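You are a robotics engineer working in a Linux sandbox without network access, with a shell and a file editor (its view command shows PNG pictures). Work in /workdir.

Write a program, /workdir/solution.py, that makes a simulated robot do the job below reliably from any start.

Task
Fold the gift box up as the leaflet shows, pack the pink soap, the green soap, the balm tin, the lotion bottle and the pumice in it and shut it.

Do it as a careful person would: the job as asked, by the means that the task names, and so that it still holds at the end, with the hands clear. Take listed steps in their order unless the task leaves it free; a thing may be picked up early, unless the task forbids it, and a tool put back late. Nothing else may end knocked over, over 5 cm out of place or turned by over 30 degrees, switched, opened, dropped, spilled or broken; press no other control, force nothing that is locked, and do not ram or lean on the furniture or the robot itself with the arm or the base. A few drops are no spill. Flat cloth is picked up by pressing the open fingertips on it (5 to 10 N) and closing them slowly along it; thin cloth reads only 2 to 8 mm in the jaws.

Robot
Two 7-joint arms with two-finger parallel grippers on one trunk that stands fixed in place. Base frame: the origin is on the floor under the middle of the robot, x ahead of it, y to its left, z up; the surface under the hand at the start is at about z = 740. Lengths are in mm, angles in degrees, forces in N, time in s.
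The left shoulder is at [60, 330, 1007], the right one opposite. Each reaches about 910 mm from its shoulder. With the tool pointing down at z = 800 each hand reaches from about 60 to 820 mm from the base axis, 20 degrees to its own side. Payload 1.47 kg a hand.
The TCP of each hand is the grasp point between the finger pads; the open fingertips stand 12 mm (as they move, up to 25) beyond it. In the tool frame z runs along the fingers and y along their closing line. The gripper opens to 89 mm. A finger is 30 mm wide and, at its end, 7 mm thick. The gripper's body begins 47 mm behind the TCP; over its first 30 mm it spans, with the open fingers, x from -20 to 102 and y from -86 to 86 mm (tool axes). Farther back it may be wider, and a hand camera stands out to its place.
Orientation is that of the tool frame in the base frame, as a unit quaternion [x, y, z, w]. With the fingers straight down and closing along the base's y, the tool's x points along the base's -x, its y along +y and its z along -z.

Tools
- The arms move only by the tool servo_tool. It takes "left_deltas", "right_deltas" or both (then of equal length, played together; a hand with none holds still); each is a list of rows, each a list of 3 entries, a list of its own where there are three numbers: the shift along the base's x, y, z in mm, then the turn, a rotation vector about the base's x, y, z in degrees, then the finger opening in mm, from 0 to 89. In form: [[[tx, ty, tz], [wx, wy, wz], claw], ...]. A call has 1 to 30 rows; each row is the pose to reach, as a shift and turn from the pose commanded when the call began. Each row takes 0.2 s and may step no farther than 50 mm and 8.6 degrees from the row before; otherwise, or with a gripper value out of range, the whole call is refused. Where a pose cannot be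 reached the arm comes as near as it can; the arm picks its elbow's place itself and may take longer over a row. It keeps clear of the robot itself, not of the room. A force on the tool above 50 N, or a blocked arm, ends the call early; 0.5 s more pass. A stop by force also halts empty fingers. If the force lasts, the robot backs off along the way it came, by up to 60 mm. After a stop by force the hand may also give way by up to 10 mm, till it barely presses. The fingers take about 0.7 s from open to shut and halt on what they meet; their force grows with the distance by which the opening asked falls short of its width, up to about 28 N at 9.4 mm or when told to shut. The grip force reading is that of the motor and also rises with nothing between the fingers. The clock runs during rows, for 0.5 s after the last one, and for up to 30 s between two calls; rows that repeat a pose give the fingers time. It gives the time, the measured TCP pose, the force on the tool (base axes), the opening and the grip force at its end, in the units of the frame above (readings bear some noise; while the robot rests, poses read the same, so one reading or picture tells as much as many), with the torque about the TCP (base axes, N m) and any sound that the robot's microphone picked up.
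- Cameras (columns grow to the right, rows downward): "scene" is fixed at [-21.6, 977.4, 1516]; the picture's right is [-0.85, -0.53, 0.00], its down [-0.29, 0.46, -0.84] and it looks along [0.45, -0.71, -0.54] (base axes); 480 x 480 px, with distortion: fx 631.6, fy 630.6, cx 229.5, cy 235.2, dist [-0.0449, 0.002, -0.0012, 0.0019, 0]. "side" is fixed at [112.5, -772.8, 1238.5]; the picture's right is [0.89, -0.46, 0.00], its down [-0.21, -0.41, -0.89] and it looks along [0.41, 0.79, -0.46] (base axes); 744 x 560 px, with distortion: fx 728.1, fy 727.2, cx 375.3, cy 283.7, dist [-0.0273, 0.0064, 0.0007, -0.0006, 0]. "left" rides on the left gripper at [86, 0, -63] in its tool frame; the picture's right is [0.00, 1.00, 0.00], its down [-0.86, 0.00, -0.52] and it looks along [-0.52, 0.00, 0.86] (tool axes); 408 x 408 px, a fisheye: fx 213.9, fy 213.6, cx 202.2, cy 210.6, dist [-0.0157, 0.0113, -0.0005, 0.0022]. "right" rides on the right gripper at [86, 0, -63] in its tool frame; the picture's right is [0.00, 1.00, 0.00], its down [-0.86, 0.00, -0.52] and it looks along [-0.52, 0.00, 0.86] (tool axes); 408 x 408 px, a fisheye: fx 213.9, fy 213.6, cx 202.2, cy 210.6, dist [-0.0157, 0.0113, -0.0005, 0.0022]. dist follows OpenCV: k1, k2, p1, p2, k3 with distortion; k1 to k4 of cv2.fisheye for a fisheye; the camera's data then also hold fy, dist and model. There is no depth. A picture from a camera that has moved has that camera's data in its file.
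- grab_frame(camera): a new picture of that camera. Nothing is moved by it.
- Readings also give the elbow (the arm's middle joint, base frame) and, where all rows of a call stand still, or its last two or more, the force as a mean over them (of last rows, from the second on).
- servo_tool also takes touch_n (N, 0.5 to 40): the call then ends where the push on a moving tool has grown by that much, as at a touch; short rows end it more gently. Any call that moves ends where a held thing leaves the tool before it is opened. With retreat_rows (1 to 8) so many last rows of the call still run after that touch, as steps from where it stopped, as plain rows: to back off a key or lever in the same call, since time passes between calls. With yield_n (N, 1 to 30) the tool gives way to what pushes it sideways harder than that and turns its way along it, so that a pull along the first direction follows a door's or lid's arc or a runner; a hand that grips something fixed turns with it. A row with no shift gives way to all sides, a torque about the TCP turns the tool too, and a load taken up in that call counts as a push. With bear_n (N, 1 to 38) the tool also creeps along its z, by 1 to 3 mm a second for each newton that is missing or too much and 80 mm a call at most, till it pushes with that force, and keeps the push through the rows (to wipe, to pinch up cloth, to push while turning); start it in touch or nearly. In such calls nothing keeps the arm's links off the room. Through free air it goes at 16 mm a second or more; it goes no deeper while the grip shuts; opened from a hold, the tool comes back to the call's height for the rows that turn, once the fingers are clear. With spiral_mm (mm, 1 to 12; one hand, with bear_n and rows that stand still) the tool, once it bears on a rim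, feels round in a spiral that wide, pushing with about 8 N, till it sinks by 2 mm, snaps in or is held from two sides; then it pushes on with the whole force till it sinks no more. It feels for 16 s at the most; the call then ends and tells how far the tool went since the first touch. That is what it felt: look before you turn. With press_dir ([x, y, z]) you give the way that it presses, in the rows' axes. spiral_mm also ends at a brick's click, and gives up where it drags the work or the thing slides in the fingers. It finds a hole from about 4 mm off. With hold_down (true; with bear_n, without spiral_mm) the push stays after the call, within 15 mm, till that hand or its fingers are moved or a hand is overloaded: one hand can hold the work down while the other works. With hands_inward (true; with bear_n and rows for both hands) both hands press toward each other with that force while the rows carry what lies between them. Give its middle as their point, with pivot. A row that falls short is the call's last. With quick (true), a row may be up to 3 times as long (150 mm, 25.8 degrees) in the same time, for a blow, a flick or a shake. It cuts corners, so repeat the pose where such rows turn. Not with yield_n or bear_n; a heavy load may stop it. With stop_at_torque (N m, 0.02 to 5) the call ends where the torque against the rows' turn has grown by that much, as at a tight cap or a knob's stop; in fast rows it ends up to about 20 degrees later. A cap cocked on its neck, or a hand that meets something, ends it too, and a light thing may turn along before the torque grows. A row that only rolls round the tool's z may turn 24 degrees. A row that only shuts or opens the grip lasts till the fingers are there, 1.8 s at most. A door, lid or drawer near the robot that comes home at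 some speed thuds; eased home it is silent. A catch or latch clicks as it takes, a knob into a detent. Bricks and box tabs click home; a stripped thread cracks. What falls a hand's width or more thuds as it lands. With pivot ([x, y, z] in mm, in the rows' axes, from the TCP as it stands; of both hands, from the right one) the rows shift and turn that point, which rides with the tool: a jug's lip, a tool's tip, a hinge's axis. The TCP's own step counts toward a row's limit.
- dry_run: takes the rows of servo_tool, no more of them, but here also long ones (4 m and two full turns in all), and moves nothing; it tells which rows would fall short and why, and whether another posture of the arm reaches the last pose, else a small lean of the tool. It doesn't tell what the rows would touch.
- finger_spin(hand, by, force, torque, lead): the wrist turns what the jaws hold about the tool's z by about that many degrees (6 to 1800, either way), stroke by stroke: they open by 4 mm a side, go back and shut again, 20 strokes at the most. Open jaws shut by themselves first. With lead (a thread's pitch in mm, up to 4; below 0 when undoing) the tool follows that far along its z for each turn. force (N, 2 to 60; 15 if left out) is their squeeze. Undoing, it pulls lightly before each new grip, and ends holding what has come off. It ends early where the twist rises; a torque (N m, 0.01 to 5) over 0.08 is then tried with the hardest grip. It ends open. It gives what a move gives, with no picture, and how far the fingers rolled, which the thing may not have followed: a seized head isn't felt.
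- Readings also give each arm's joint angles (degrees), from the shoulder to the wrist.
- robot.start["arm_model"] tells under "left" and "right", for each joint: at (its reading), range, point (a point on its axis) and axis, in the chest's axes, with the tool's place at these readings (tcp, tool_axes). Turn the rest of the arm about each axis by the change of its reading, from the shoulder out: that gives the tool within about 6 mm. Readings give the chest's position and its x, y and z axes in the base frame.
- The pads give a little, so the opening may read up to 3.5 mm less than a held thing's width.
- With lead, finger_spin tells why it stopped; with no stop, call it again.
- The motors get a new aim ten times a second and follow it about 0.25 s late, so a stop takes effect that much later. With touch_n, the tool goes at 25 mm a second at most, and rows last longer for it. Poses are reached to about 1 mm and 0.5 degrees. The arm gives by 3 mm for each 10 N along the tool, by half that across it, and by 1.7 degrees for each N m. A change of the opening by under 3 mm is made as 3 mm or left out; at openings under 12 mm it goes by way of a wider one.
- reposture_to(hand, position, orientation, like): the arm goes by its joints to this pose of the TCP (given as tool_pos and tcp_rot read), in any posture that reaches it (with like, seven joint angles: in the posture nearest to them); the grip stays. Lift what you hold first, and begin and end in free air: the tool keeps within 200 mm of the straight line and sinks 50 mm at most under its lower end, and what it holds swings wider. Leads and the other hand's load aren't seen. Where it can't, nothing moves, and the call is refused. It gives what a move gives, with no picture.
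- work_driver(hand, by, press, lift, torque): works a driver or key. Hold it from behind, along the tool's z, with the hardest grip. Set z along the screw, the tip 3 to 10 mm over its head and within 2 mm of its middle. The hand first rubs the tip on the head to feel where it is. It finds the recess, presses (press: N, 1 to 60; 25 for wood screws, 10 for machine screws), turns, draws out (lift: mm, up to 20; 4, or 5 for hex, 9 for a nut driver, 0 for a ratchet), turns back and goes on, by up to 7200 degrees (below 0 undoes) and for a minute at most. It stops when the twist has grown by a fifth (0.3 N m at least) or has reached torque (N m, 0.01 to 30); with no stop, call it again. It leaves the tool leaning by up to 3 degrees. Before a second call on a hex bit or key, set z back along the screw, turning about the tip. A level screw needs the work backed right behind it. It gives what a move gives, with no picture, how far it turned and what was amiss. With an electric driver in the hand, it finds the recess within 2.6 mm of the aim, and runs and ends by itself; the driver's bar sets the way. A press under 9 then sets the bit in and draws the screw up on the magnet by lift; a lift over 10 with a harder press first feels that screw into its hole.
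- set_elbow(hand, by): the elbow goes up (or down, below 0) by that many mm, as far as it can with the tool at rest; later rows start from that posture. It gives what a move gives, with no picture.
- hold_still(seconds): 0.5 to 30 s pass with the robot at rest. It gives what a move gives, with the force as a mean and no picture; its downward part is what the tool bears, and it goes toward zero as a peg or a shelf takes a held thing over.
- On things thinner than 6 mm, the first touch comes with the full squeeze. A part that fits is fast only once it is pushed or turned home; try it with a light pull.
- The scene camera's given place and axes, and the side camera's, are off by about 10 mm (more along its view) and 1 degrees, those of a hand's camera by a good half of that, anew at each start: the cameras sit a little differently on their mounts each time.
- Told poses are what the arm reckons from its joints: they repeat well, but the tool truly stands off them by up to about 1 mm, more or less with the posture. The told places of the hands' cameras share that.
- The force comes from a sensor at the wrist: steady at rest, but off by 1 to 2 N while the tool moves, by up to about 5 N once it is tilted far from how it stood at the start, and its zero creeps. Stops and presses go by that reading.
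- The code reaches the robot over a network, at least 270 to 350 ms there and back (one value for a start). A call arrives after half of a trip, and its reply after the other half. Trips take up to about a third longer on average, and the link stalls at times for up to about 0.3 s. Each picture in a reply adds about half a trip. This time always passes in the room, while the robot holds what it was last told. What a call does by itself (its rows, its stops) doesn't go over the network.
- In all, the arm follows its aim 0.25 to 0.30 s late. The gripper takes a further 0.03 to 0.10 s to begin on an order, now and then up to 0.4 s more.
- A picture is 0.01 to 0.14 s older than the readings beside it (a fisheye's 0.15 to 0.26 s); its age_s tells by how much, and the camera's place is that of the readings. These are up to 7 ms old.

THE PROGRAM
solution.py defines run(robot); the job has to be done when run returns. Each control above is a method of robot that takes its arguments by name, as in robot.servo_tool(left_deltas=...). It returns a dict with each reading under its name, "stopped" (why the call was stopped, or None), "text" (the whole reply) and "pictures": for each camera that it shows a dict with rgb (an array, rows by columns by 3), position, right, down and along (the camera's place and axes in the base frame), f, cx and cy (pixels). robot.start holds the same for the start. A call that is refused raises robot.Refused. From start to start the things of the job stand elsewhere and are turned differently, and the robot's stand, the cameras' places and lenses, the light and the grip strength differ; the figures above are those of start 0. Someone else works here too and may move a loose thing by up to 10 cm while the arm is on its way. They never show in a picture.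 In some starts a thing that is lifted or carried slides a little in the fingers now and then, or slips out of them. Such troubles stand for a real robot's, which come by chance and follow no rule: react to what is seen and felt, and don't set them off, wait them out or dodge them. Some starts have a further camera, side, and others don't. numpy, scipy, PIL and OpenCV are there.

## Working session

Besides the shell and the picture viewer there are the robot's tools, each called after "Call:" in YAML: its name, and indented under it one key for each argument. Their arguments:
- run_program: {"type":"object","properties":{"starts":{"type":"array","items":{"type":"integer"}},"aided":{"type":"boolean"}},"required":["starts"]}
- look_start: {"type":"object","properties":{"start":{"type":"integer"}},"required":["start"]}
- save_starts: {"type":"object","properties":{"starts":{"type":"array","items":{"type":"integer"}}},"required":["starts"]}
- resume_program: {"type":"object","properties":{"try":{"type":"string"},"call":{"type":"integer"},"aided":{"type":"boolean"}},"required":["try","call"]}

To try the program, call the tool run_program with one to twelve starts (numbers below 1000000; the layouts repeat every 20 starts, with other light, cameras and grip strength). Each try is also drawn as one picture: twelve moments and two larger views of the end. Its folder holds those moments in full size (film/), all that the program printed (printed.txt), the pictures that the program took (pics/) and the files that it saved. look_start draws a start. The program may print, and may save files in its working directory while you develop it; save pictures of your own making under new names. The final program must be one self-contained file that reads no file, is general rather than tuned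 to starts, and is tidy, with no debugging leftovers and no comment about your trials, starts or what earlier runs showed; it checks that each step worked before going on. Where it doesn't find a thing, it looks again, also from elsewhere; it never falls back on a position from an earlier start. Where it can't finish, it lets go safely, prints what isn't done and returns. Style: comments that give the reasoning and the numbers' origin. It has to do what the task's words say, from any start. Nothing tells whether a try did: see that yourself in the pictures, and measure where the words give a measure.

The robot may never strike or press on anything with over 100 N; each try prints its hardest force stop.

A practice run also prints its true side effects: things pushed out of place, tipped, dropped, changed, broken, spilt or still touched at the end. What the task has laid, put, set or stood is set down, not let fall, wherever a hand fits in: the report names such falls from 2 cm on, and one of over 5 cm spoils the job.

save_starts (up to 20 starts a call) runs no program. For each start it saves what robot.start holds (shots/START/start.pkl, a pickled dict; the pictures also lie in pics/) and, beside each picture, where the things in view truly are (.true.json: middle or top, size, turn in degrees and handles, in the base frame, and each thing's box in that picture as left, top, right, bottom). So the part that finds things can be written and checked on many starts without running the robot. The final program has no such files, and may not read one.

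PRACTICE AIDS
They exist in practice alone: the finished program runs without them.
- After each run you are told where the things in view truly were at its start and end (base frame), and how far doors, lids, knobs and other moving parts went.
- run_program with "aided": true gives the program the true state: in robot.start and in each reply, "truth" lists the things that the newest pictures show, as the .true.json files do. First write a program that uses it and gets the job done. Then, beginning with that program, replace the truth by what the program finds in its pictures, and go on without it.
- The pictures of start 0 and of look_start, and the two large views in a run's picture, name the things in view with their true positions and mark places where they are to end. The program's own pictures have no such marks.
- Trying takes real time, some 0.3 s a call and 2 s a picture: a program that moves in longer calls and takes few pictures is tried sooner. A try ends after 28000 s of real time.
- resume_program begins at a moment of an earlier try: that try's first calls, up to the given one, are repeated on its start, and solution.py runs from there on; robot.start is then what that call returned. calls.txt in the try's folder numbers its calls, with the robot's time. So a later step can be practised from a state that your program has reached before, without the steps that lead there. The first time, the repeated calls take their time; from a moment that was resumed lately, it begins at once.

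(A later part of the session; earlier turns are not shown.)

```bash
cd /workdir; sed -n 861,1290p solution.py
```

```text
class Flap(Step):
    """Lift a panel by its cut edge, with the side of a fingertip, and fold it over to `final`."""

    def __init__(self, name, hand, crease, length, final, rest, least, push=(12, 16), dwell=0, lever=0.72):
        self.crease, self.out, self.length, self.lever = crease, PANELS[name][2], length, lever * length
        self.hand, self.final, self.push, self.dwell = hand, final, push, dwell
        stances = [self.finger(length + 7, 0), self.pressing(min(final, 140)), self.pressing(final)]
        super().__init__(name, hand, stances, {name: rest}, least)

    def finger(self, out, z):
        """The finger with its inner face `out` from the crease."""
        return Stance(self.hand, *(self.crease + (out + HALF_FINGER) * heading(self.out)[:2]), z, self.out)

    def pressing(self, angle):
        """The finger with its lower edge on the outer face of the panel, when that stands at `angle`."""
        return self.finger(self.lever * cosd(angle) + CARD / 2 * sind(angle),
                           self.lever * sind(angle) + CARD / 2 * (1 - cosd(angle)))

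    def raise_edge(self, rig, box):
        """Stand the panel upright, with the finger against its outer face."""
        first = box.folds[self.name] if box.folds[self.name] > 12 else 0
        if first > 65:                               # it stands already, and only has to go farther
            rig.approach(self.hand, self.finger(self.length, self.lever).at(box))
            rig.go(self.hand, self.pressing(90).at(box), step=5)
            return
        for _ in range(3):
            if self.carry_edge(rig, box, first):
                return
            # Off the table, only the fingertip's corner carries the edge, and may lose it or stick on top of it.
            # The panel then rests at 26 to 38 degrees, where the finger gets well below its edge.
            rig.go(self.hand, self.finger(self.length + 7, self.length).at(box), step=10)
            first = 24
        raise Upset(f"the {self.name} does not stay on the finger")

    def feel_table(self, rig, box):
        """Lower the finger beside the edge and return the height at which it touches."""
        for limit in (2, 2, 4):                      # card that rubs on the finger may end the way down early
            rig.go(self.hand, self.finger(self.length + 7, -4).at(box), touch_n=2.5, step=2.5)
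            height = rig.tip(self.hand)[2] - TABLE
            if -2 < height < limit:
                return height
        raise Upset(f"the finger did not meet the table beside the {self.name}")

    def carry_edge(self, rig, box, first):
        """Nothing fits under the card, so friction has to carry its edge: push on it and go along its arc."""
        hand, length, out, along = self.hand, self.length, box.toward(self.out), box.toward(self.out + 90)
        edge, z, zero = length * cosd(first), length * sind(first) - 6, rig.force(hand)
        rig.approach(hand, self.finger(length + 7, max(z, 9)).at(box))
        if not first:
            z = self.feel_table(rig, box) - 0.9          # which presses it on the table with 3 N
        rig.go(hand, self.finger(edge + 6, z).at(box), self.finger(edge - 4, z).at(box), step=2.5)
        for _ in range(0 if first else 4):
            force = rig.force(hand) - zero
            missing = self.push[0] - force @ out + 0.5 * max(0, force[2])     # less the friction on the table
            if missing < 2:
                break
            rig.shift(hand, -out * min(4, missing / 2), step=2)
        # Up to about 50 degrees the edge cannot slide on the finger, and a level push would only jam it.
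        start, angles = rig.aim[hand], [first] + [angle for angle in (4, 10, 18, 30, 45, 62) if angle > first]
        for low, high in zip(angles, angles[1:]):
            rig.go(hand, *[shifted(start, length * (out * (cosd(a) - cosd(first)) + UP * (sind(a) - sind(first))))
                           for a in np.linspace(low, high, 4)[1:]])
            force = rig.force(hand) - zero
            if not first and high < 45 and force @ out < self.push[0] / 4:
                raise Upset(f"the edge of the {self.name} slipped off the finger")
            # Keep up the push, and give way sideways; the arm's stiffness is about 2.5 and 5 N/mm there.
            push = self.push[high >= 10] * cosd(high) if high < 45 else 0
            start = shifted(start, along * np.clip(force @ along / 5, -1, 1)
                            - out * np.clip((push - force @ out) / 2.5, -1.5, 3.5))
        # From here the finger slides down onto the panel's face, which then bears on it with 2 to 4 N.
        stuck = rig.go(hand, self.pressing(90).at(box), touch_n=14, step=5)
        force = rig.force(hand) - zero
        return not stuck and force @ out > 1.2 and force[2] < 8

    def work(self, job):
        rig, box = job.rig, job.box
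        self.raise_edge(rig, box)
        arc = [self.pressing(angle).at(box) for angle in np.linspace(90, self.final, 1 + (self.final - 82) // 8)]
        rig.go(self.hand, *arc, step=7)
        if self.dwell:
            # A crease that is held over sets farther.  It resists with 4 N; 9 N take the panel as far as it goes.
            rig.bear(self.hand, 9, UP * cosd(self.final) - box.toward(self.out) * sind(self.final))
            rig.wait(self.dwell)
        rig.go(self.hand, *arc[::-1], self.finger(self.length + 7, self.lever).at(box), step=15)


class Ear(Step):
    """Sweep an ear of a raised side inward with a fingertip, round its upright crease."""

    def __init__(self, side, end, final, rest, least, dwell=0):
        self.hand, self.end, self.final, self.dwell = side, 1 if end == "back" else -1, final, dwell
        name = f"{side} {end} ear"
        super().__init__(name, side, [self.finger(0, 30), self.finger(80), self.finger(115), self.finger(final)],
                         {name: rest}, least)

    def finger(self, angle, gap=0):
        """On the ear's outer face 34 mm from its crease.  Only the tip may touch, low down, or the side would
        tilt inward and the ear's corner catch in a crease of the floor; so the finger leans out at first."""
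        off, outward = HALF_FINGER + gap, 90 - 90 * SIGN[self.hand]
        x = SIDE_X - 34 * sind(angle) + off * cosd(angle)
        y = self.end * (EAR_Y + 34 * cosd(angle) + off * sind(angle)) + CARD / 2
        z, lean = np.interp(angle, [30, 110], [8, 12]), np.interp(angle, [40, 90], [12, 0])
        return Stance(self.hand, SIGN[self.hand] * x, y, z, outward, lean, outward)

    def work(self, job):
        rig, box = job.rig, job.box
        first = np.clip(box.folds[self.name] - 35, 0, 45)
        rig.approach(self.hand, self.finger(first, 0 if first else 30).at(box))
        # An ear takes about 1 N.
        if rig.go(self.hand, *[self.finger(angle).at(box) for angle in np.linspace(first, self.final, 14)], touch_n=10):
            rig.go(self.hand, self.finger(45, 10).at(box), step=10)
            raise Upset(f"the {self.name} caught on something")
        if self.dwell:
            rig.wait(self.dwell)
        rig.go(self.hand, *[self.finger(angle).at(box) for angle in np.linspace(self.final, 45, 9)], step=10)


class Upright(Step):
    """Folding its ears leaves a side leaning out by 5 degrees more; a push up to upright undoes that."""

    def __init__(self, side):
        self.beside = Stance(side, SIGN[side] * (SIDE_X + HALF_FINGER + 24), 0, 7, 90 - 90 * SIGN[side])
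        super().__init__(side + " side", side, [self.beside], {}, 0)
        self.outcomes = []

    def work(self, job):
        rig, box = job.rig, job.box
        rig.approach(self.hand, self.beside.at(box))
        rig.shift(self.hand, -25 * SIGN[self.hand] * box.X, touch_n=6, step=4)
        rig.go(self.hand, self.beside.at(box), step=10)


class FrontWall(Flap):
    """Stand the front wall up, roll the inner wall over the ears and snap its tabs into the floor."""

    HOLD = Stance("left", 0, 48, CARD, 118, 28, 118), 28
    CREASED = {"wall top": 3, "inner wall": 58}
    LOCKED = {"front wall": 89.5, "wall top": 80.5, "inner wall": 98.5, "left side": 89, "right side": 89,
              "left front ear": 89.6, "right front ear": 89.6}
    # The fingertip's way (Y, z): over the wall, round the inner crease at 32 mm from it, then off the
    # inner wall's edge and after it into the corner.  Each go bends the strip more, which lowers the way
    # over it: the heights are for bends of up to 80 and of 107 degrees.
    OVER = [(-91, 59, 57), (-75, 64, 57), (-55, 71, 57), (-36, 62, 51), (-22, 55, 46)]
    DOWN = [(-22, 42), (-27, 31), (-31, 20), (-35, 10), (-40, 5), (-54, 4.5)]

    def __init__(self):
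        # Of the strip's two inner creases, the one that yields first takes nearly all of a fold.  That has to
        # be the farther one, or the tabs drag on the floor; a hard push along the card picks it out.  The wall
        # is then lifted by the bend that this leaves, since the whole strip would buckle.
        self.inner = Flap("inner wall", "right", (0, INNER_Y), INNER_Y - INNER_EDGE, 135, 58, 40, push=(12, 25))
        super().__init__("front wall", "right", (0, -WALL_Y), -WALL_Y - INNER_Y + 0.4, 90, 89.5, 80, lever=0.62)
        self.ridge = Stance("left", -78, -70, 64, 90, 35, 180)
        self.stances = self.inner.stances + [self.rolling(-22, 55), self.ridge]
        self.folds = self.LOCKED
        self.outcomes = [dict.fromkeys(("front wall", "wall top", "inner wall"), 0), self.LOCKED] + [
            {"front wall": wall, "wall top": top, "inner wall": 57 + 0.4 * top}
            for wall in range(0, 66, 13) for top in (4, 20, 36)]

    @staticmethod
    def rolling(y, z):
        return Stance("right", 25, y, z, -90)       # off the middle, which leaves room for the other hand

    def roll(self, job):
        rig, box = job.rig, job.box
        if box.folds["inner wall"] < self.inner.least:
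            self.inner.work(job)
            box = box.folded(self.CREASED)
        rig.approach("right", self.finger(self.length + 35, 9).at(box))
        self.raise_edge(rig, box)
        bend = box.folds["wall top"] + box.folds["inner wall"]
        rig.go("right", *[self.rolling(y, np.interp(bend, (80, 107), z)).at(box) for y, *z in self.OVER], step=5)
        # It takes up to 20 N.  An ear that has been drawn inward blocks the way, and springs back when let go.
        if rig.go("right", *[self.rolling(*place).at(box) for place in self.DOWN], touch_n=35, step=3):
            raise Upset("the inner wall is blocked")
        if rig.force("right") @ box.Y < 3.5:        # rolled over, it springs against the finger with 7 N or more
            raise Upset("the inner wall got away from the finger")

    def work(self, job):
        rig, box = job.rig, job.box
        rig.heard = ""
        if box.folds["front wall"] < self.least:
            self.roll(job)
        else:                                       # wedged just short of its slots
            rig.go("right", lifted(self.rolling(-25, 5).at(box), job.height()))
            rig.approach("right", self.rolling(-25, 5).at(box))
            rig.go("right", self.rolling(*self.DOWN[-1]).at(box), touch_n=20, step=3)
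        # Only the right finger keeps the wall from springing open, so it stays until the tabs are home.
        for again in (False, True, True):
            if again:
                job.hold(*self.HOLD)
                rig.bear("right", 1, -UP)
            self.snap(rig, box)
            if "click" in rig.heard:
                break
        rig.rise("right", 0)
        rig.shift("right", 25 * box.Y + 10 * UP)
        if "click" not in rig.heard:
            raise Upset("the tabs did not click")

    def snap(self, rig, box):
        """Push the inner wall home, take over the hold with that finger, and press on the ridge with the other."""
        rig.bear("right", 15, -box.Y)
        rig.bear("right", 30, -UP, rows=12, hold_down=True)      # slipping by 1 mm, it would let the tabs miss
        rig.rise("left", 75)
        rig.holder = "right"
        rig.go("left", *[self.ridge._replace(**place).at(box) for place in (
            {"x": -85, "y": 40, "z": 85}, {"x": -85, "z": 85}, {})], step=25)
        rig.shift("left", -14 * UP, touch_n=3, step=3)
        for force in (12, 20, 30, 37):
            if rig.heard.count("click") < 2:
                rig.bear("left", force, -UP)
        rig.rise("left", 85)


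class BackWall(Step):
    """Take the lid by a wing and swing it up with the back wall.  That springs back to about 39 degrees."""

    def __init__(self):
        self.wide = Stance("right", WING_X + 20, 185, 9, 90, 8, 90, 46)
        super().__init__("back wall", "right", [self.wide, self.pinching(45), self.pinching(89)], {"back wall": 39}, 25)

    def pinching(self, angle):
        """The shut jaws on the wing, their tips 16 mm above the table while the back wall lies flat."""
        y, z = self.wide.y - WALL_Y, 16 - CARD / 2
        return Stance("right", WING_X, WALL_Y + y * cosd(angle) - z * sind(angle),
                      CARD / 2 + y * sind(angle) + z * cosd(angle), 90, self.wide.lean - angle, 90)

    def work(self, job):
        rig, box = job.rig, job.box
        rig.approach("right", self.wide.at(box))
        # The outer finger rises with the wing's edge as it pushes that in, since a level push would jam it.
        rig.go("right", self.wide._replace(x=WING_X + 7).at(box),
               self.pinching(0)._replace(width=self.wide.width).at(box), step=3)
        # Snapping shut would jolt the card under the holding finger.  From 8 mm, the full squeeze still comes.
        rig.go("right", *[self.pinching(0).at(box)._replace(width=width) for width in (36, 26, 16, 12, 8)])
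        rig.grip("right", 0)
        if not 1 < rig.read("right", "width") < 7:
            rig.grip("right", 70)
            raise Upset("the jaws missed the wing")
        rig.go("right", *[self.pinching(angle).at(box) for angle in np.linspace(0, 89, 20)], step=12)
        rig.wait(8)
        rig.go("right", *[self.pinching(angle).at(box) for angle in np.linspace(89, 45, 7)], step=12)
        free = shifted(rig.aim["right"], 8 * box.X)._replace(width=70)
        rig.go("right", free, free, free, free)
        rig.shift("right", -70 * free.axes[:, 2])


class Pack(Step):
    """Put the things into the box."""

    # Three in front and two behind, clear of where the wings and the flap will come down; the finger behind the
    # lotion goes between the back ears.  Each row fills from its far end, so that a thing which slips out on its
    # way in lands on the bare floor.
    SLOTS = {name: Stance("right", x, y, CARD + 1, camera) for name, x, y, camera in (
        ("pink soap", -54, -20, -90), ("green soap", 1, -19, -90), ("balm tin", -51, 37, -90),
        ("lotion bottle", 27, 41, 180), ("pumice", 56, -16, -90))}
    OVER_WALL = 72.0        # the walls are 51 high, and a thing may slide down in the jaws
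    FLAP_REACH = -53.0      # the Y at which the edge of a flap bent by 107 degrees passes the things' tops

    def __init__(self):
        super().__init__("packing", "right", list(self.SLOTS.values()), {}, 0)
        self.outcomes = []

    def done(self, box):
        return self.made

    def work(self, job):
        tries = dict.fromkeys(self.SLOTS, 0)
        while True:
            inside = job.look_inside()
            # One that has come to lie elsewhere in the box is set right, unless that has failed already.
            missing = [name for name in self.SLOTS
                       if name not in inside or tries[name] < 4 and self.astray(name, inside[name])]
            if not missing:
                return
            name = min(missing, key=lambda name: tries[name] // 2)       # the others may be what is in its way
            tries[name] += 1
            if tries[name] > 8:
                raise Failed(f"the {name} could not be put into the box")
            try:
                self.put(job, name, self.take(job, name, wary=tries[name] < 3), stack=tries[name] > 4)
            except Upset as upset:
                print("trying again:", upset)
                job.let_go()

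    def astray(self, name, place):
        return np.linalg.norm(place[:2] - self.SLOTS[name][1:3]) > 15 or place[1] - LOOKS[name][0] / 2 < self.FLAP_REACH

    @staticmethod
    def take(job, name, wary):
        """Returns the pose in which the thing was taken."""
        rig, width = job.rig, LOOKS[name][1]
        thing, base = job.find(name)
        pose = job.grasp(thing, base)
        rig.straighten("right")
        if thing.on_edge:
            job.tip_over(thing, base, pose.axes)
            raise Upset(f"the {name} stood on its edge")
        rig.travel("right", lifted(pose, max(base + 45, 54)), job.height())
        if wary:                                     # someone may have moved it meanwhile
            close = find_things(job.look("right"), thing.place, 40, base).get(name)
            if not close or np.linalg.norm(close.place - thing.place) > 9:
                raise Upset(f"the {name} is no longer where it was seen")
        if rig.go("right", pose, touch_n=5, step=5) and rig.tip("right")[2] > TABLE + base + 12:
            job.push_clear(thing, base, pose.axes)
            raise Upset(f"the fingers met something beside the {name}")
        rig.grip("right", width - 10)                # which gives the full squeeze
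        if abs(rig.read("right", "width") - width) > 4:
            rig.grip("right", pose.width)
            raise Upset(f"the jaws missed the {name}")
        job.load = name
        return rig.aim["right"]

    def put(self, job, name, taken, stack):
        rig, box = job.rig, job.box
        slot = self.SLOTS[name]._replace(width=taken.width)
        way = [lifted(slot.at(box), self.OVER_WALL)]
        if (abs(box.local(taken.tcp)[:2]) > [SIDE_X, WALL_Y]).any():
            # Low, so that it falls little should it slip out: to beside the box first, then over the wall.
            beside, low = slot._replace(x=SIDE_X + 75).at(box), BOARD_HEIGHT + THING_HEIGHT + 16
            way = [lifted(taken, low), lifted(beside, low), lifted(beside, self.OVER_WALL)] + way
        else:
            way = [lifted(taken, self.OVER_WALL)] + way
        if min(Arm("right", pose).distance(box.place()) for pose in rig.rows("right", way[:2])) < 3:
            way = [lifted(taken, job.height()), lifted(way[-1], job.height()), way[-1]]
        rig.go("right", way[0], step=15)
        rig.go("right", *way[1:], step=25)
        for force in (3, 8):                         # card that rubs on a finger may end the way down early
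            rig.go("right", shifted(slot.at(box), -3 * UP), touch_n=force, step=3)
            # Had it slid in the jaws, it may have come down on a wall, or on another thing, for which there is room.
            if rig.tip("right")[2] < TABLE + (28 if stack else 17) or not rig.holds("right"):
                job.release()
                return
        rig.go("right", *way[::-1], lifted(taken, taken.tcp[2] - TABLE), step=25)
        raise Upset(f"the {name} did not go down into its place")


class Shut(Step):
    """Squeeze the wings in from both sides, lead the lid down by them, and press it home."""

    def __init__(self):
        ends = [self.squeezing(hand, *angles, x=x) for hand in HANDS[::-1]
                for angles, x in (((39, 0), 136), ((70, 20), 91), ((90, 69), 125))]
        super().__init__("lid", "right", ends + [self.pressing(91)], {
            "back wall": 90, "lid": 90, "left wing": 88, "right wing": 88}, 80)
        self.outcomes = [{"back wall": wall, "lid": lid} for wall in range(30, 91, 10) for lid in range(0, 91, 10)]
        self.outcomes += [{**self.folds, side + " wing": 44} for side in HANDS]      # shut, with that wing outside

    def done(self, box):
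        return super().done(box) and min(box.folds[side + " wing"] for side in HANDS) > 70

    @staticmethod
    def squeezing(hand, wall, lid, x, above=26.0, drift=0.0):
        """A fingertip's inner edge at `x`, on the wing 100 mm from the lid's crease and `above` its face."""
        height = LID_Y - WALL_Y
        y = WALL_Y + height * cosd(wall) + 100 * cosd(wall + lid) - above * sind(wall + lid) - drift
        z = CARD / 2 + height * sind(wall) + 100 * sind(wall + lid) + above * cosd(wall + lid)
        outward = 90 - 90 * SIGN[hand]
        # Leaning out by 8 degrees, only the tip touches, and the lid can turn about it.
        return Stance(hand, SIGN[hand] * (x + HALF_FINGER * cosd(8)), y, z - HALF_FINGER * sind(8), outward, 8, outward)

    @staticmethod
    def pressing(lid):
        """A finger on top of the lid, 116 mm from its crease, with the back wall upright."""
        return Stance("left", -10, WALL_Y - 116 * sind(lid) + HALF_FINGER + CARD / 2 * cosd(lid),
                      50 + 116 * cosd(lid) + CARD / 2 * sind(lid), 90)

    def lead_down(self, job):
        rig, box = job.rig, job.box
        wall, lid = box.folds["back wall"], box.folds["lid"]

        def both(places):
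            rig.play({hand: [self.squeezing(hand, *place).at(box) for place in places] for hand in HANDS}, step=9)

        for hand in HANDS:
            beside = self.squeezing(hand, wall, lid, 136, 12).at(box)
            rig.travel(hand, lifted(beside, job.height() + 10), job.height())
            rig.elbow_out(hand)
            rig.approach(hand, beside)
        # In along the arc of the wings' edges, to 1 mm past upright.
        both([(wall, lid, WING_X + 39 * cosd(angle), 26 + 39 * (sind(angle) - 1)) for angle in (40, 50, 60, 70, 80, 88)]
             + [(wall, lid, WING_X - 1)])
        # The lid's crease is bent along with the wall's: with a straight lid, the wall's spring would drag the box.
        bent = max(lid, 34)
        both([(*angles, WING_X - 1) for angles in np.linspace((wall, lid), (90, bent), 22)])
        # Drawing forward all the while keeps the wall upright, so that the wings clear the ears; the box slides along.
        draw = 20
        both([(90, angle, WING_X - 2, 26, draw * share ** 0.5)
              for angle, share in np.linspace((bent, 0), (69, 1), 17)])
        both([(90, 69, x, 26, draw) for x in (97, 125)])      # the lid lags by 7 degrees; its wings are in from 55
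        job.box = box.moved(*box.at(0, -draw)[:2], box.yaw).folded({**self.folds, "lid": 62})

    def work(self, job):
        rig = job.rig
        if job.box.folds["lid"] < 50:
            self.lead_down(job)
            job.inspect([self])
            if job.box.folds["lid"] < 50 or job.box.folds["back wall"] < 78:
                raise Upset("the wings did not go in")
        box = job.box
        rig.travel("left", self.pressing(42).at(box), job.height())
        rig.go("left", *[self.pressing(angle).at(box) for angle in np.linspace(42, 91, 12)], touch_n=12, step=6)
        if rig.tip("left")[2] > TABLE + 54:
            raise Upset("the lid does not go home")


class Group(namedtuple("Group", "holder force steps")):
    """Steps that are done under one hold: the holding finger's stance and how hard it presses."""


def side_step(side, hand):
    # A side goes over until its ears meet the floor, at 137 degrees, and then stays at 83.  Leaning out
    # more, it would lift its ears above the front wall.
    return Flap(side + " side", hand, (SIGN[side] * SIDE_X, 0), SIDE_LENGTH, 140, 83, 70, dwell=8)


def floor_hold(hand, side, y=0, swing=0):
    """On the floor and leaning away from the side that is worked on."""
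    away = 90 + 90 * SIGN[side] + swing
    return Stance(hand, -SIGN[side] * 30, y, CARD, away, 20, away)


def first_sides():
    """The flat blank cannot be slid, so one side has to be raised wherever it lies: all the ways to do that."""
    return [Group(floor_hold(OTHER[hand], side, y, swing), 28, [side_step(side, hand)])
            for swing in (0, 40, -40, 80, -80) for y in (0, 35, -35) for side in HANDS for hand in (side, OTHER[side])]


def later_groups(first):
    """The rest of the leaflet's steps, after the side named `first` is up."""
```

```bash
cd /workdir; sed -n 1291,1712p solution.py
```

```text
    second = OTHER[first]

    def ears(side):
        return [Ear(side, end, 155, 80, 55) for end in ("front", "back")] + [Upright(side)]

    def wing(side):
        # A wing has to stay springy, as the lid is led by it: folded no farther than upright, it rests at 44.
        # The back ear is folded again now that the side stands firm, or the lid's wing would land on it.
        return [Flap(side + " wing", side, (SIGN[side] * WING_X, 205), WING_LENGTH - 1, 90, 44, 28, push=(11, 15)),
                Ear(side, "back", 160, 92, 55, dwell=2)]

    # The flap has to rest past upright to find its way in behind the front wall.
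    flap = Flap("flap", "left", (0, FLAP_Y), FLAP_LENGTH + 0.5, 172, 102, 80, push=(13, 18), dwell=8)
    return [
        Group(floor_hold(first, second), 28, [side_step(second, second)] + ears(second)),
        Group(floor_hold(second, first), 24, ears(first)),
        Group(*FrontWall.HOLD, [FrontWall()]),
        Group(Stance("right", 40, 172, CARD, -40, 30, -22), 34, [flap] + wing("left")),
        Group(Stance("left", -20, 190, CARD, 180, 25, 180), 30, wing("right")),
        Group(floor_hold("left", "right", -10), 18, [BackWall()]),
        Group(None, 0, [Pack()]),
        Group(None, 0, [Shut()])]


# ---------------------------------------------------------------- where to work

def arm_spare(arm, room):
    """In mm; a degree of the last joint's travel, which ends at 175, counts for two."""
    return min(arm.spare, 2 * (160 - abs(arm.roll)), arm.clearance(room) - 8)


def spares(group, box, room):
    """Everything that this group of steps could run short of with the box here, in mm."""
    yield room.clearance(box.place()).min() - 8
    holder = group.holder and Arm(group.holder.hand, group.holder.at(box))
    if holder:
        yield arm_spare(holder, room)
    for step in group.steps:
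        for stance in step.stances:
            arm = Arm(stance.hand, stance.at(box))
            yield arm_spare(arm, room)
            if holder and stance.hand != group.holder.hand:
                yield 3 * (arm.gap(holder) - 5)
            if stance.z == 0:                            # the finger feels for the table there
                yield box.at(stance.x, stance.y)[0] - room.edge - 25
        yield Arm(step.hand, lifted(step.stances[0].at(box), HOVER)).spare + 8


def spare(group, box, room, floor=-np.inf):
    """The least of the spares; the count is cut short once that is under `floor`."""
    # The floor stays on the table, and well on it where nothing holds it.  While the work is on the flat lid,
    # the weight lies 65 mm behind the floor's middle and the front may stand out.  Each hand keeps to its side.
    overhang = -30 if not group.holder else 40 if group.holder.y > LID_Y else 10
    least = min(box.at(x, y)[0] for x in (-SIDE_X, SIDE_X) for y in (-WALL_Y, WALL_Y)) - room.edge
    least = min(least + overhang, 3 * (42 - abs(wrap(box.yaw + 78))))
    for value in spares(group, box, room):
        least = min(least, value)
        if least < floor:
            break
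    return least


def work_places(groups, box, room):
    """Poses for the box, the best first: room for as many of the next groups as can be, and the most of it."""
    rated = []
    for x in room.edge + np.arange(60, 321, 20):
        for y in range(60, 381, 20):
            for yaw in range(-108, -41, 11):
                trial, least, count = box.moved(x, y, yaw), 20, 0
                for group in groups:
                    value = spare(group, trial, room, 4 if count else -30)
                    if value >= 4 or not count:
                        least = min(least, value)
                    if value < 4:
                        break
                    count += 1
                    trial = trial.folded({name: angle for step in group.steps for name, angle in step.folds.items()})
                cost = np.linalg.norm(trial.centre - box.centre) / 30 + abs(yaw + 80) / 10
                rated.append((count + min(least, 20) / 10 - cost / 20, least, box.moved(x, y, yaw)))
    return [(least, place) for _, least, place in sorted(rated, key=lambda row: -row[0])]


def drag_plan(box, goal, room):
    """The best way to drag the box to `goal` by a raised side: its spare, the jaws' stance and the box's poses."""
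    start, end = np.array([*box.centre[:2], box.yaw]), np.array([*goal.centre[:2], box.yaw + wrap(goal.yaw - box.yaw)])
    allowed = min(room.clearance(box.place()).min() - 3, 8)
    plans = []
    for corner in (start, [*end[:2], start[2]], [*start[:2], end[2]]):
        way = [box.moved(*pose) for pose in (*np.linspace(start, corner, 7), *np.linspace(corner, end, 7))]
        clear = min(room.clearance(place.place()).min() for place in way) - allowed
        for side in (side for side in HANDS if box.folds[side + " side"] > 55):
            for stance in (Stance(hand, SIGN[side] * SIDE_X, 0, 22, camera) for hand in HANDS for camera in (-90, 90)):
                arms = [Arm(stance.hand, stance.at(place)) for place in way]
                if max(abs(np.diff([arm.roll for arm in arms]))) < 90:
                    least = min(clear + 3, *(arm_spare(arm, room) for arm in arms))
                    plans.append((min(least, 3) + 0.01 * min(least, 30) + (stance.hand == side) - len(plans) / 100,
                                  least, stance, way))
    return max(plans, key=lambda plan: plan[0], default=(0, -np.inf, None, None))[1:]


# ---------------------------------------------------------------- the job

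class Job:
    def __init__(self, robot):
        self.robot, self.rig = robot, Rig(robot)
        self.mounts = {hand: np.zeros(7) for hand in HANDS}
        self.box = self.room = None
        self.locked = set()          # creases that cannot move any more
        self.seen = {}               # where each thing was last seen
        self.load = None             # the thing in the right hand
        self.groups = []             # what is left to do

    def look(self, hand):
        self.rig.go(hand, self.rig.aim[hand])        # pictures lag by up to 0.26 s, so rest a moment first
        self.rig.take_over(hand)                     # in free air, this drops the offset that a press has left
        return View(hand, self.robot.grab_frame(camera=hand)["pictures"][hand], self.mounts[hand])

    def height(self):
        """At which the fingertips can travel anywhere over the box."""
        return max(HOVER, self.box.place()[:, 2].max() - TABLE + 45)

    def calibrate(self, hand):
        """Find the flat blank, and fit the mount of this hand's camera to views of it from all round."""
        # From the blank's middle: x, y and the camera's side.  The right hand's second view takes in the things.
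        places = {"left": [(-70, 0, 180), (-40, 110, 90), (40, 30, 0), (-20, 330, 90)],
                  "right": [(-40, -130, -90), (-30, -400, -90), (70, -160, 0), (-90, -110, 170)]}[hand]
        for aside in (0, 120, -120):
            views, self.mounts[hand][:] = [], 0
            for x, y, camera in places:
                pose = Pose(self.box.at(0, 60, 270) + [x, y + (0 if views else aside), 0], tool_axes(camera), 89)
                while Arm(hand, pose).spare < 15:
                    pose = shifted(pose, 10 * unit(SHOULDER[hand] + [300, 0, 0] - pose.tcp))
                self.rig.travel(hand, pose, 200)
                views.append(self.look(hand))
                if len(views) == 1:
                    self.box = fit_box(views, search_box(views[0], self.box, 250, 180))
            self.box = fit_box(views, self.box, mount=self.mounts[hand], widths=(12, 8, 5, 3, 3))
            # Had someone moved the blank between two of the pictures, they would not agree.
            counts = np.array([agreement([view], self.box) for view in views])
            if (counts[:, 0] >= 0.6 * counts[:, 1]).all() and counts[:, 0].sum() > 200:
                self.rig.make_way(hand, 230)
                self.rig.straighten(hand)
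                return views
        raise Failed("the flat box was not found")

    def survey(self):
        self.rig.jump("right", Pose(np.array([400.0, -330, 1020]), tool_axes(-90), 89))
        self.box = Box(450, 170, -70)                # the middle of the search, where both hands reach well
        left, right = self.calibrate("left"), self.calibrate("right")
        self.room = self.rig.room = Room(left + right, self.box)
        for view in right[:2]:
            self.note(find_things(view, view.position, 350))

    def note(self, things):
        self.seen.update({name: thing.place for name, thing in things.items()
                          if thing.place[0] > self.room.edge and self.room.look_up(self.room.tall, thing.place) > 0})

    def locate(self, views, steps=()):
        """Fit the box to the views, after telling how these steps came out.  Returns whether it is there."""
        for wide in (False, True):
            box = search_box(views[-1], self.box, 130, 24) if wide else self.box
            if steps:
                box = fit_box(views, box, widths=(9, 5))
            for step in steps:
                if step.outcomes:
                    box = likeliest(views, box, step.outcomes)
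            loose = {name: 5 for name, angle in box.folds.items() if angle > 5 and name not in self.locked}
            box = fit_box(views, box, loose)
            hits, due = agreement(views, box)
            if hits > 30 and hits > (0.55 if wide else 0.68) * due:
                self.box = box
                return True
        return False

    def inspect(self, steps=()):
        """Let go, and look at the box from both sides."""
        rig = self.rig
        rig.come_up(self.height())
        for higher in (0, 90):
            views = []
            for hand in sorted(HANDS, key=lambda hand: -abs(rig.tip(hand)[1] - self.box.centre[1])):
                outward = -SIGN[hand] * 90
                tip = self.box.at(0, 40, max(170, self.height() + 10) + higher) + heading(outward) * (125 + higher)
                with contextlib.suppress(Upset):         # a view from short of the place will do
                    rig.travel(hand, tip_pose(tip, tool_axes(outward, 15, outward)), self.height())
                views.append(self.look(hand))
                with contextlib.suppress(Upset):
                    rig.straighten(hand)
            if self.locate(views, steps):
                return
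        raise Failed("the box is not to be found any more")

    def make_room(self, groups):
        """Drag the box by a raised side to where the next steps can be done, unless they can be done here."""
        rig = self.rig
        for _ in range(3):
            box, here = self.box, spare(groups[0], self.box, self.room)
            if here >= 0:
                return
            for least, goal in work_places(groups, box, self.room)[:60]:
                free, stance, way = drag_plan(box, goal, self.room)
                if least > here + 4 and free >= 0:
                    break
            else:
                return
            # The side leans outward; the jaws come down over the middle of the part that they take.
            side = "right side" if stance.x > 0 else "left side"
            wide = stance._replace(x=stance.x + math.copysign(30 * cosd(box.folds[side]), stance.x), width=44).at(box)
            rig.travel(stance.hand, lifted(wide, 60), self.height())
            if rig.spare_along(stance.hand, [stance.at(place) for place in way]) < 15:
                rig.make_way(OTHER[stance.hand], self.height())
            if not rig.go(stance.hand, wide, touch_n=5, step=5):
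                rig.grip(stance.hand, 0)
                if 1 < rig.read(stance.hand, "width") < 7:
                    rig.go(stance.hand, *[shifted(stance.at(place), UP) for place in way[1:]], step=15, angle=4)
                rig.grip(stance.hand, 34)
            self.box = way[-1]
            self.inspect()

    def hold(self, stance, force):
        """Press a fingertip on the card and leave it there.  Leaning, it touches with its edge."""
        rig, hand = self.rig, stance.hand
        pose = shifted(stance.at(self.box), UP * HALF_FINGER * sind(stance.lean))
        rig.travel(hand, lifted(pose, self.height() + 10), self.height())
        rig.elbow_out(hand)
        rig.approach(hand, lifted(pose, 62))
        if not rig.go(hand, shifted(pose, 9 * UP), touch_n=5, step=5):
            rig.go(hand, shifted(pose, -9 * UP), touch_n=3, step=3)
        if abs(rig.read(hand, "tool_pos")[2] - pose.tcp[2]) > 6:
            raise Upset("the holding finger did not come down on the card")
        try:
            rig.bear(hand, force, -UP, hold_down=True, yield_n=1)
        except Upset:                                # far out, the full force can end with the arm counted as blocked
            rig.bear(hand, 0.8 * force, -UP, hold_down=True, yield_n=1)
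        rig.holder = hand

    def carry_out(self, group):
        rig = self.rig
        if group.holder:
            self.hold(group.holder, group.force)
        for step in group.steps:
            if step.done(self.box):
                continue
            if group.holder:
                # Seen from right above the spot, the camera's remaining errors matter least.
                rig.travel(step.hand, lifted(step.stances[0].at(self.box), self.height()), self.height())
                if not self.locate([self.look(step.hand)]) or np.linalg.norm(
                        self.box.local(rig.tip(rig.holder))[:2] - group.holder[1:3]) > 12:
                    raise Upset("the box is not under the holding finger as planned")
            step.work(self)
            step.made, self.box = True, self.box.folded(step.folds)

    def finish(self, choices, later=()):
        """Do one of these groups, the one with the most room, until the pictures show all its steps done."""
        for _ in range(6):
            if len(choices) > 1:
                group = max(choices, key=lambda group: min(20, *spares(group, self.box, self.room)))
            else:
                group = choices[0]
            steps = [step for step in group.steps if not step.done(self.box)]
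            try:
                if len(choices) == 1:
                    self.make_room([group, *later])
                self.carry_out(group)
            except Upset as upset:
                print("trying again:", upset)
                self.let_go()
            self.inspect(steps)
            if all(step.done(self.box) for step in group.steps):
                return group
        raise Failed("gave up at the " + next(step.name for step in group.steps if not step.done(self.box)))

    def release(self):
        """Open the jaws just enough to clear the thing, and come up."""
        self.rig.grip("right", LOOKS[self.load][1] + 6)
        self.load = None
        self.rig.rise("right", 70)

    def let_go(self):
        """After an upset: set down what the hand still carries, and open jaws that hold the card."""
        rig = self.rig
        for hand in HANDS:
            rig.take_over(hand)
        if self.load:
            self.seen[self.load] = rig.tip("right")
            if rig.holds("right"):
                rig.shift("right", UP * (TABLE - rig.tip("right")[2]), touch_n=3, step=3)
            self.release()
        for hand in HANDS:
            if rig.holds(hand):
                rig.grip(hand, 34)

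    def ground(self, place):
        """The height of what a thing at this place lies on."""
        return BOARD_HEIGHT if self.room.look_up(self.room.low, place) < 0 else CARD / 2

    def find(self, name):
        """Look for a thing from right above: where it was last seen, else wherever the right hand can see.

        Returns the thing and the height of its ground.
        """
        rig, edge = self.rig, self.room.edge
        for spot in [None, (edge + 230, -200), self.box.at(100, 0)[:2], (edge + 130, -400), (edge + 350, -330)]:
            if spot is not None:
                rig.travel("right", self.overhead(np.array([*spot, TABLE]), 260), self.height())
                view = self.look("right")
                self.note(find_things(view, view.position, 350))
            for _ in range(2):
                if name not in self.seen:
                    break
                place = self.seen.pop(name)
                rig.travel("right", self.overhead(place, self.height()), self.height())
                view, base = self.look("right"), self.ground(place)
                things = find_things(view, place, 170, base)
                if name not in things:
                    things = {**find_things(view, place, 120, base, on_edge=name), **things}
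                self.note(things)
                if name in things and np.linalg.norm(things[name].place[:2] - place[:2]) < 35:
                    return things[name], self.ground(things[name].place)
        raise Upset(f"the {name} was not found")

    def overhead(self, place, height):
        """A pose of the right hand with its camera over `place`, from the side that suits the arm best."""
        def merit(pose):
            arm = Arm("right", pose)
            return min(arm_spare(arm, self.room), 30) - abs(arm.roll - 60) / 20

        above = np.array([*place[:2], TABLE + height])
        return max((tip_pose(above - 70 * heading(camera), tool_axes(camera), 89) for camera in range(-180, 180, 30)),
                   key=merit)

    def around(self, thing):
        """What may be in the way at a thing: the places of the others, and the rims of the raised card."""
        card = self.box.place()
        return [place for name, place in self.seen.items() if name != thing.name], card[card[:, 2] > TABLE + 10]

    def grasp(self, thing, base):
        """The pose in which to take a thing across its width, with the fingertips 3 mm above its ground."""
        length, width = LOOKS[thing.name][:2]
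        cameras = (thing.yaw, thing.yaw + 180) if length > width or thing.on_edge else range(0, 360, 15)
        others, card = self.around(thing)

        def merit(pose):
            arm = Arm("right", pose)
            fingers = [pose.tcp[:2] + way * (pose.width / 2 + 4) * pose.axes[:2, 1] for way in (-1, 1)]
            beside = [np.linalg.norm(finger - other[:2]) - 28 for finger in fingers for other in others]
            room = min(10, arm.spare, 2 * (160 - abs(arm.roll)), arm.distance(card) + 12) + min([10, *beside])
            return room - abs(arm.roll - 60) / 50 + pose.width / 10

        tip = np.array([*thing.place[:2], TABLE + base + 3])
        return max((tip_pose(tip, tool_axes(camera), width + play) for camera in cameras for play in (24, 16, 8)),
                   key=merit)

    def room_along(self, thing, way, distances):
        """The least room at these distances from a thing in one direction; the others reach 25 mm round."""
        others, card = self.around(thing)
        spots = [(thing.place + far * way)[:2] for far in distances]
        return min(min(spot[0] - self.room.edge, np.linalg.norm(card[:, :2] - spot, axis=1).min(),
                       *(np.linalg.norm(other[:2] - spot) - 25 for other in others)) for spot in spots)

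    def poke(self, place, base, axes):
        """Lower the shut fingers to half a flat thing's height.  Returns whether they touched something."""
        low = tip_pose(np.array([*place[:2], TABLE + base + 11]), axes)
        self.rig.travel("right", lifted(low, 62), self.height())
        return self.rig.go("right", low, touch_n=3, step=3)

    def tip_over(self, thing, base, axes):
        """Lay a thing flat that stands on edge: press on the rim of its top, and draw that to the freer side."""
        way = max((axes[:, 1], -axes[:, 1]), key=lambda way: self.room_along(thing, way, (20, 40)))
        if self.poke(thing.place + 12 * way, base, axes) and self.rig.tip("right")[2] < TABLE + base + 47:   # no wall
            self.rig.shift("right", 36 * way, step=2, bear_n=5, press_dir=(-UP).tolist())

    def push_clear(self, thing, base, axes):
        """Push a thing out from between others by about 45 mm, if there is room for the fingers and for it."""
        ways = [sign * axes[:, k] for k in (0, 1) for sign in (-1, 1)]
        rooms = [self.room_along(thing, way, (-65, -45, 40, 60)) for way in ways]
        way = ways[np.argmax(rooms)]
        if max(rooms) > 15 and not self.poke(thing.place - 65 * way, base, axes):
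            self.rig.shift("right", 68 * way, touch_n=4, step=5)

    def look_inside(self):
        """The things that lie in the box, with their places in its frame."""
        for _ in range(2):
            self.rig.travel("right", Stance("right", 20, 30, 140, -90, 8, -45, 89).at(self.box), 140)
            view, before = self.look("right"), self.box
            if not self.locate([view]) or np.linalg.norm(self.box.centre - before.centre) > 8:
                self.box = before
                self.inspect()
            else:
                break
        things = find_things(view, self.box.centre, 130, CARD)
        self.note(things)
        places = {name: self.box.local(thing.place) for name, thing in things.items()}
        return {name: place for name, place in places.items() if (abs(place[:2]) < [SIDE_X - 15, WALL_Y - 15]).all()}

    def run(self):
        self.survey()
        first = self.finish(first_sides()).steps[0]
        self.groups = later_groups(first.name.split()[0])
        self.work_through()

    def work_through(self):
        while self.groups:
            group = self.finish(self.groups[:1], self.groups[1:])
            if isinstance(group.steps[0], FrontWall):
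                self.box, self.locked = self.box.folded(FrontWall.LOCKED), set(FrontWall.LOCKED)
            self.groups.pop(0)

    def give_up(self, reason):
        left = dict.fromkeys(step.name for group in self.groups for step in group.steps if not step.done(self.box))
        print(f"not done: {', '.join(left) or 'folding, packing and shutting the box'} ({reason})")
        for move in (self.let_go, lambda: self.rig.come_up(200)):
            with contextlib.suppress(Failed, Upset, self.robot.Refused):
                move()


def run(robot):
    job = Job(robot)
    try:
        job.run()
    except (Failed, Upset, robot.Refused) as error:
        job.give_up(error)
```

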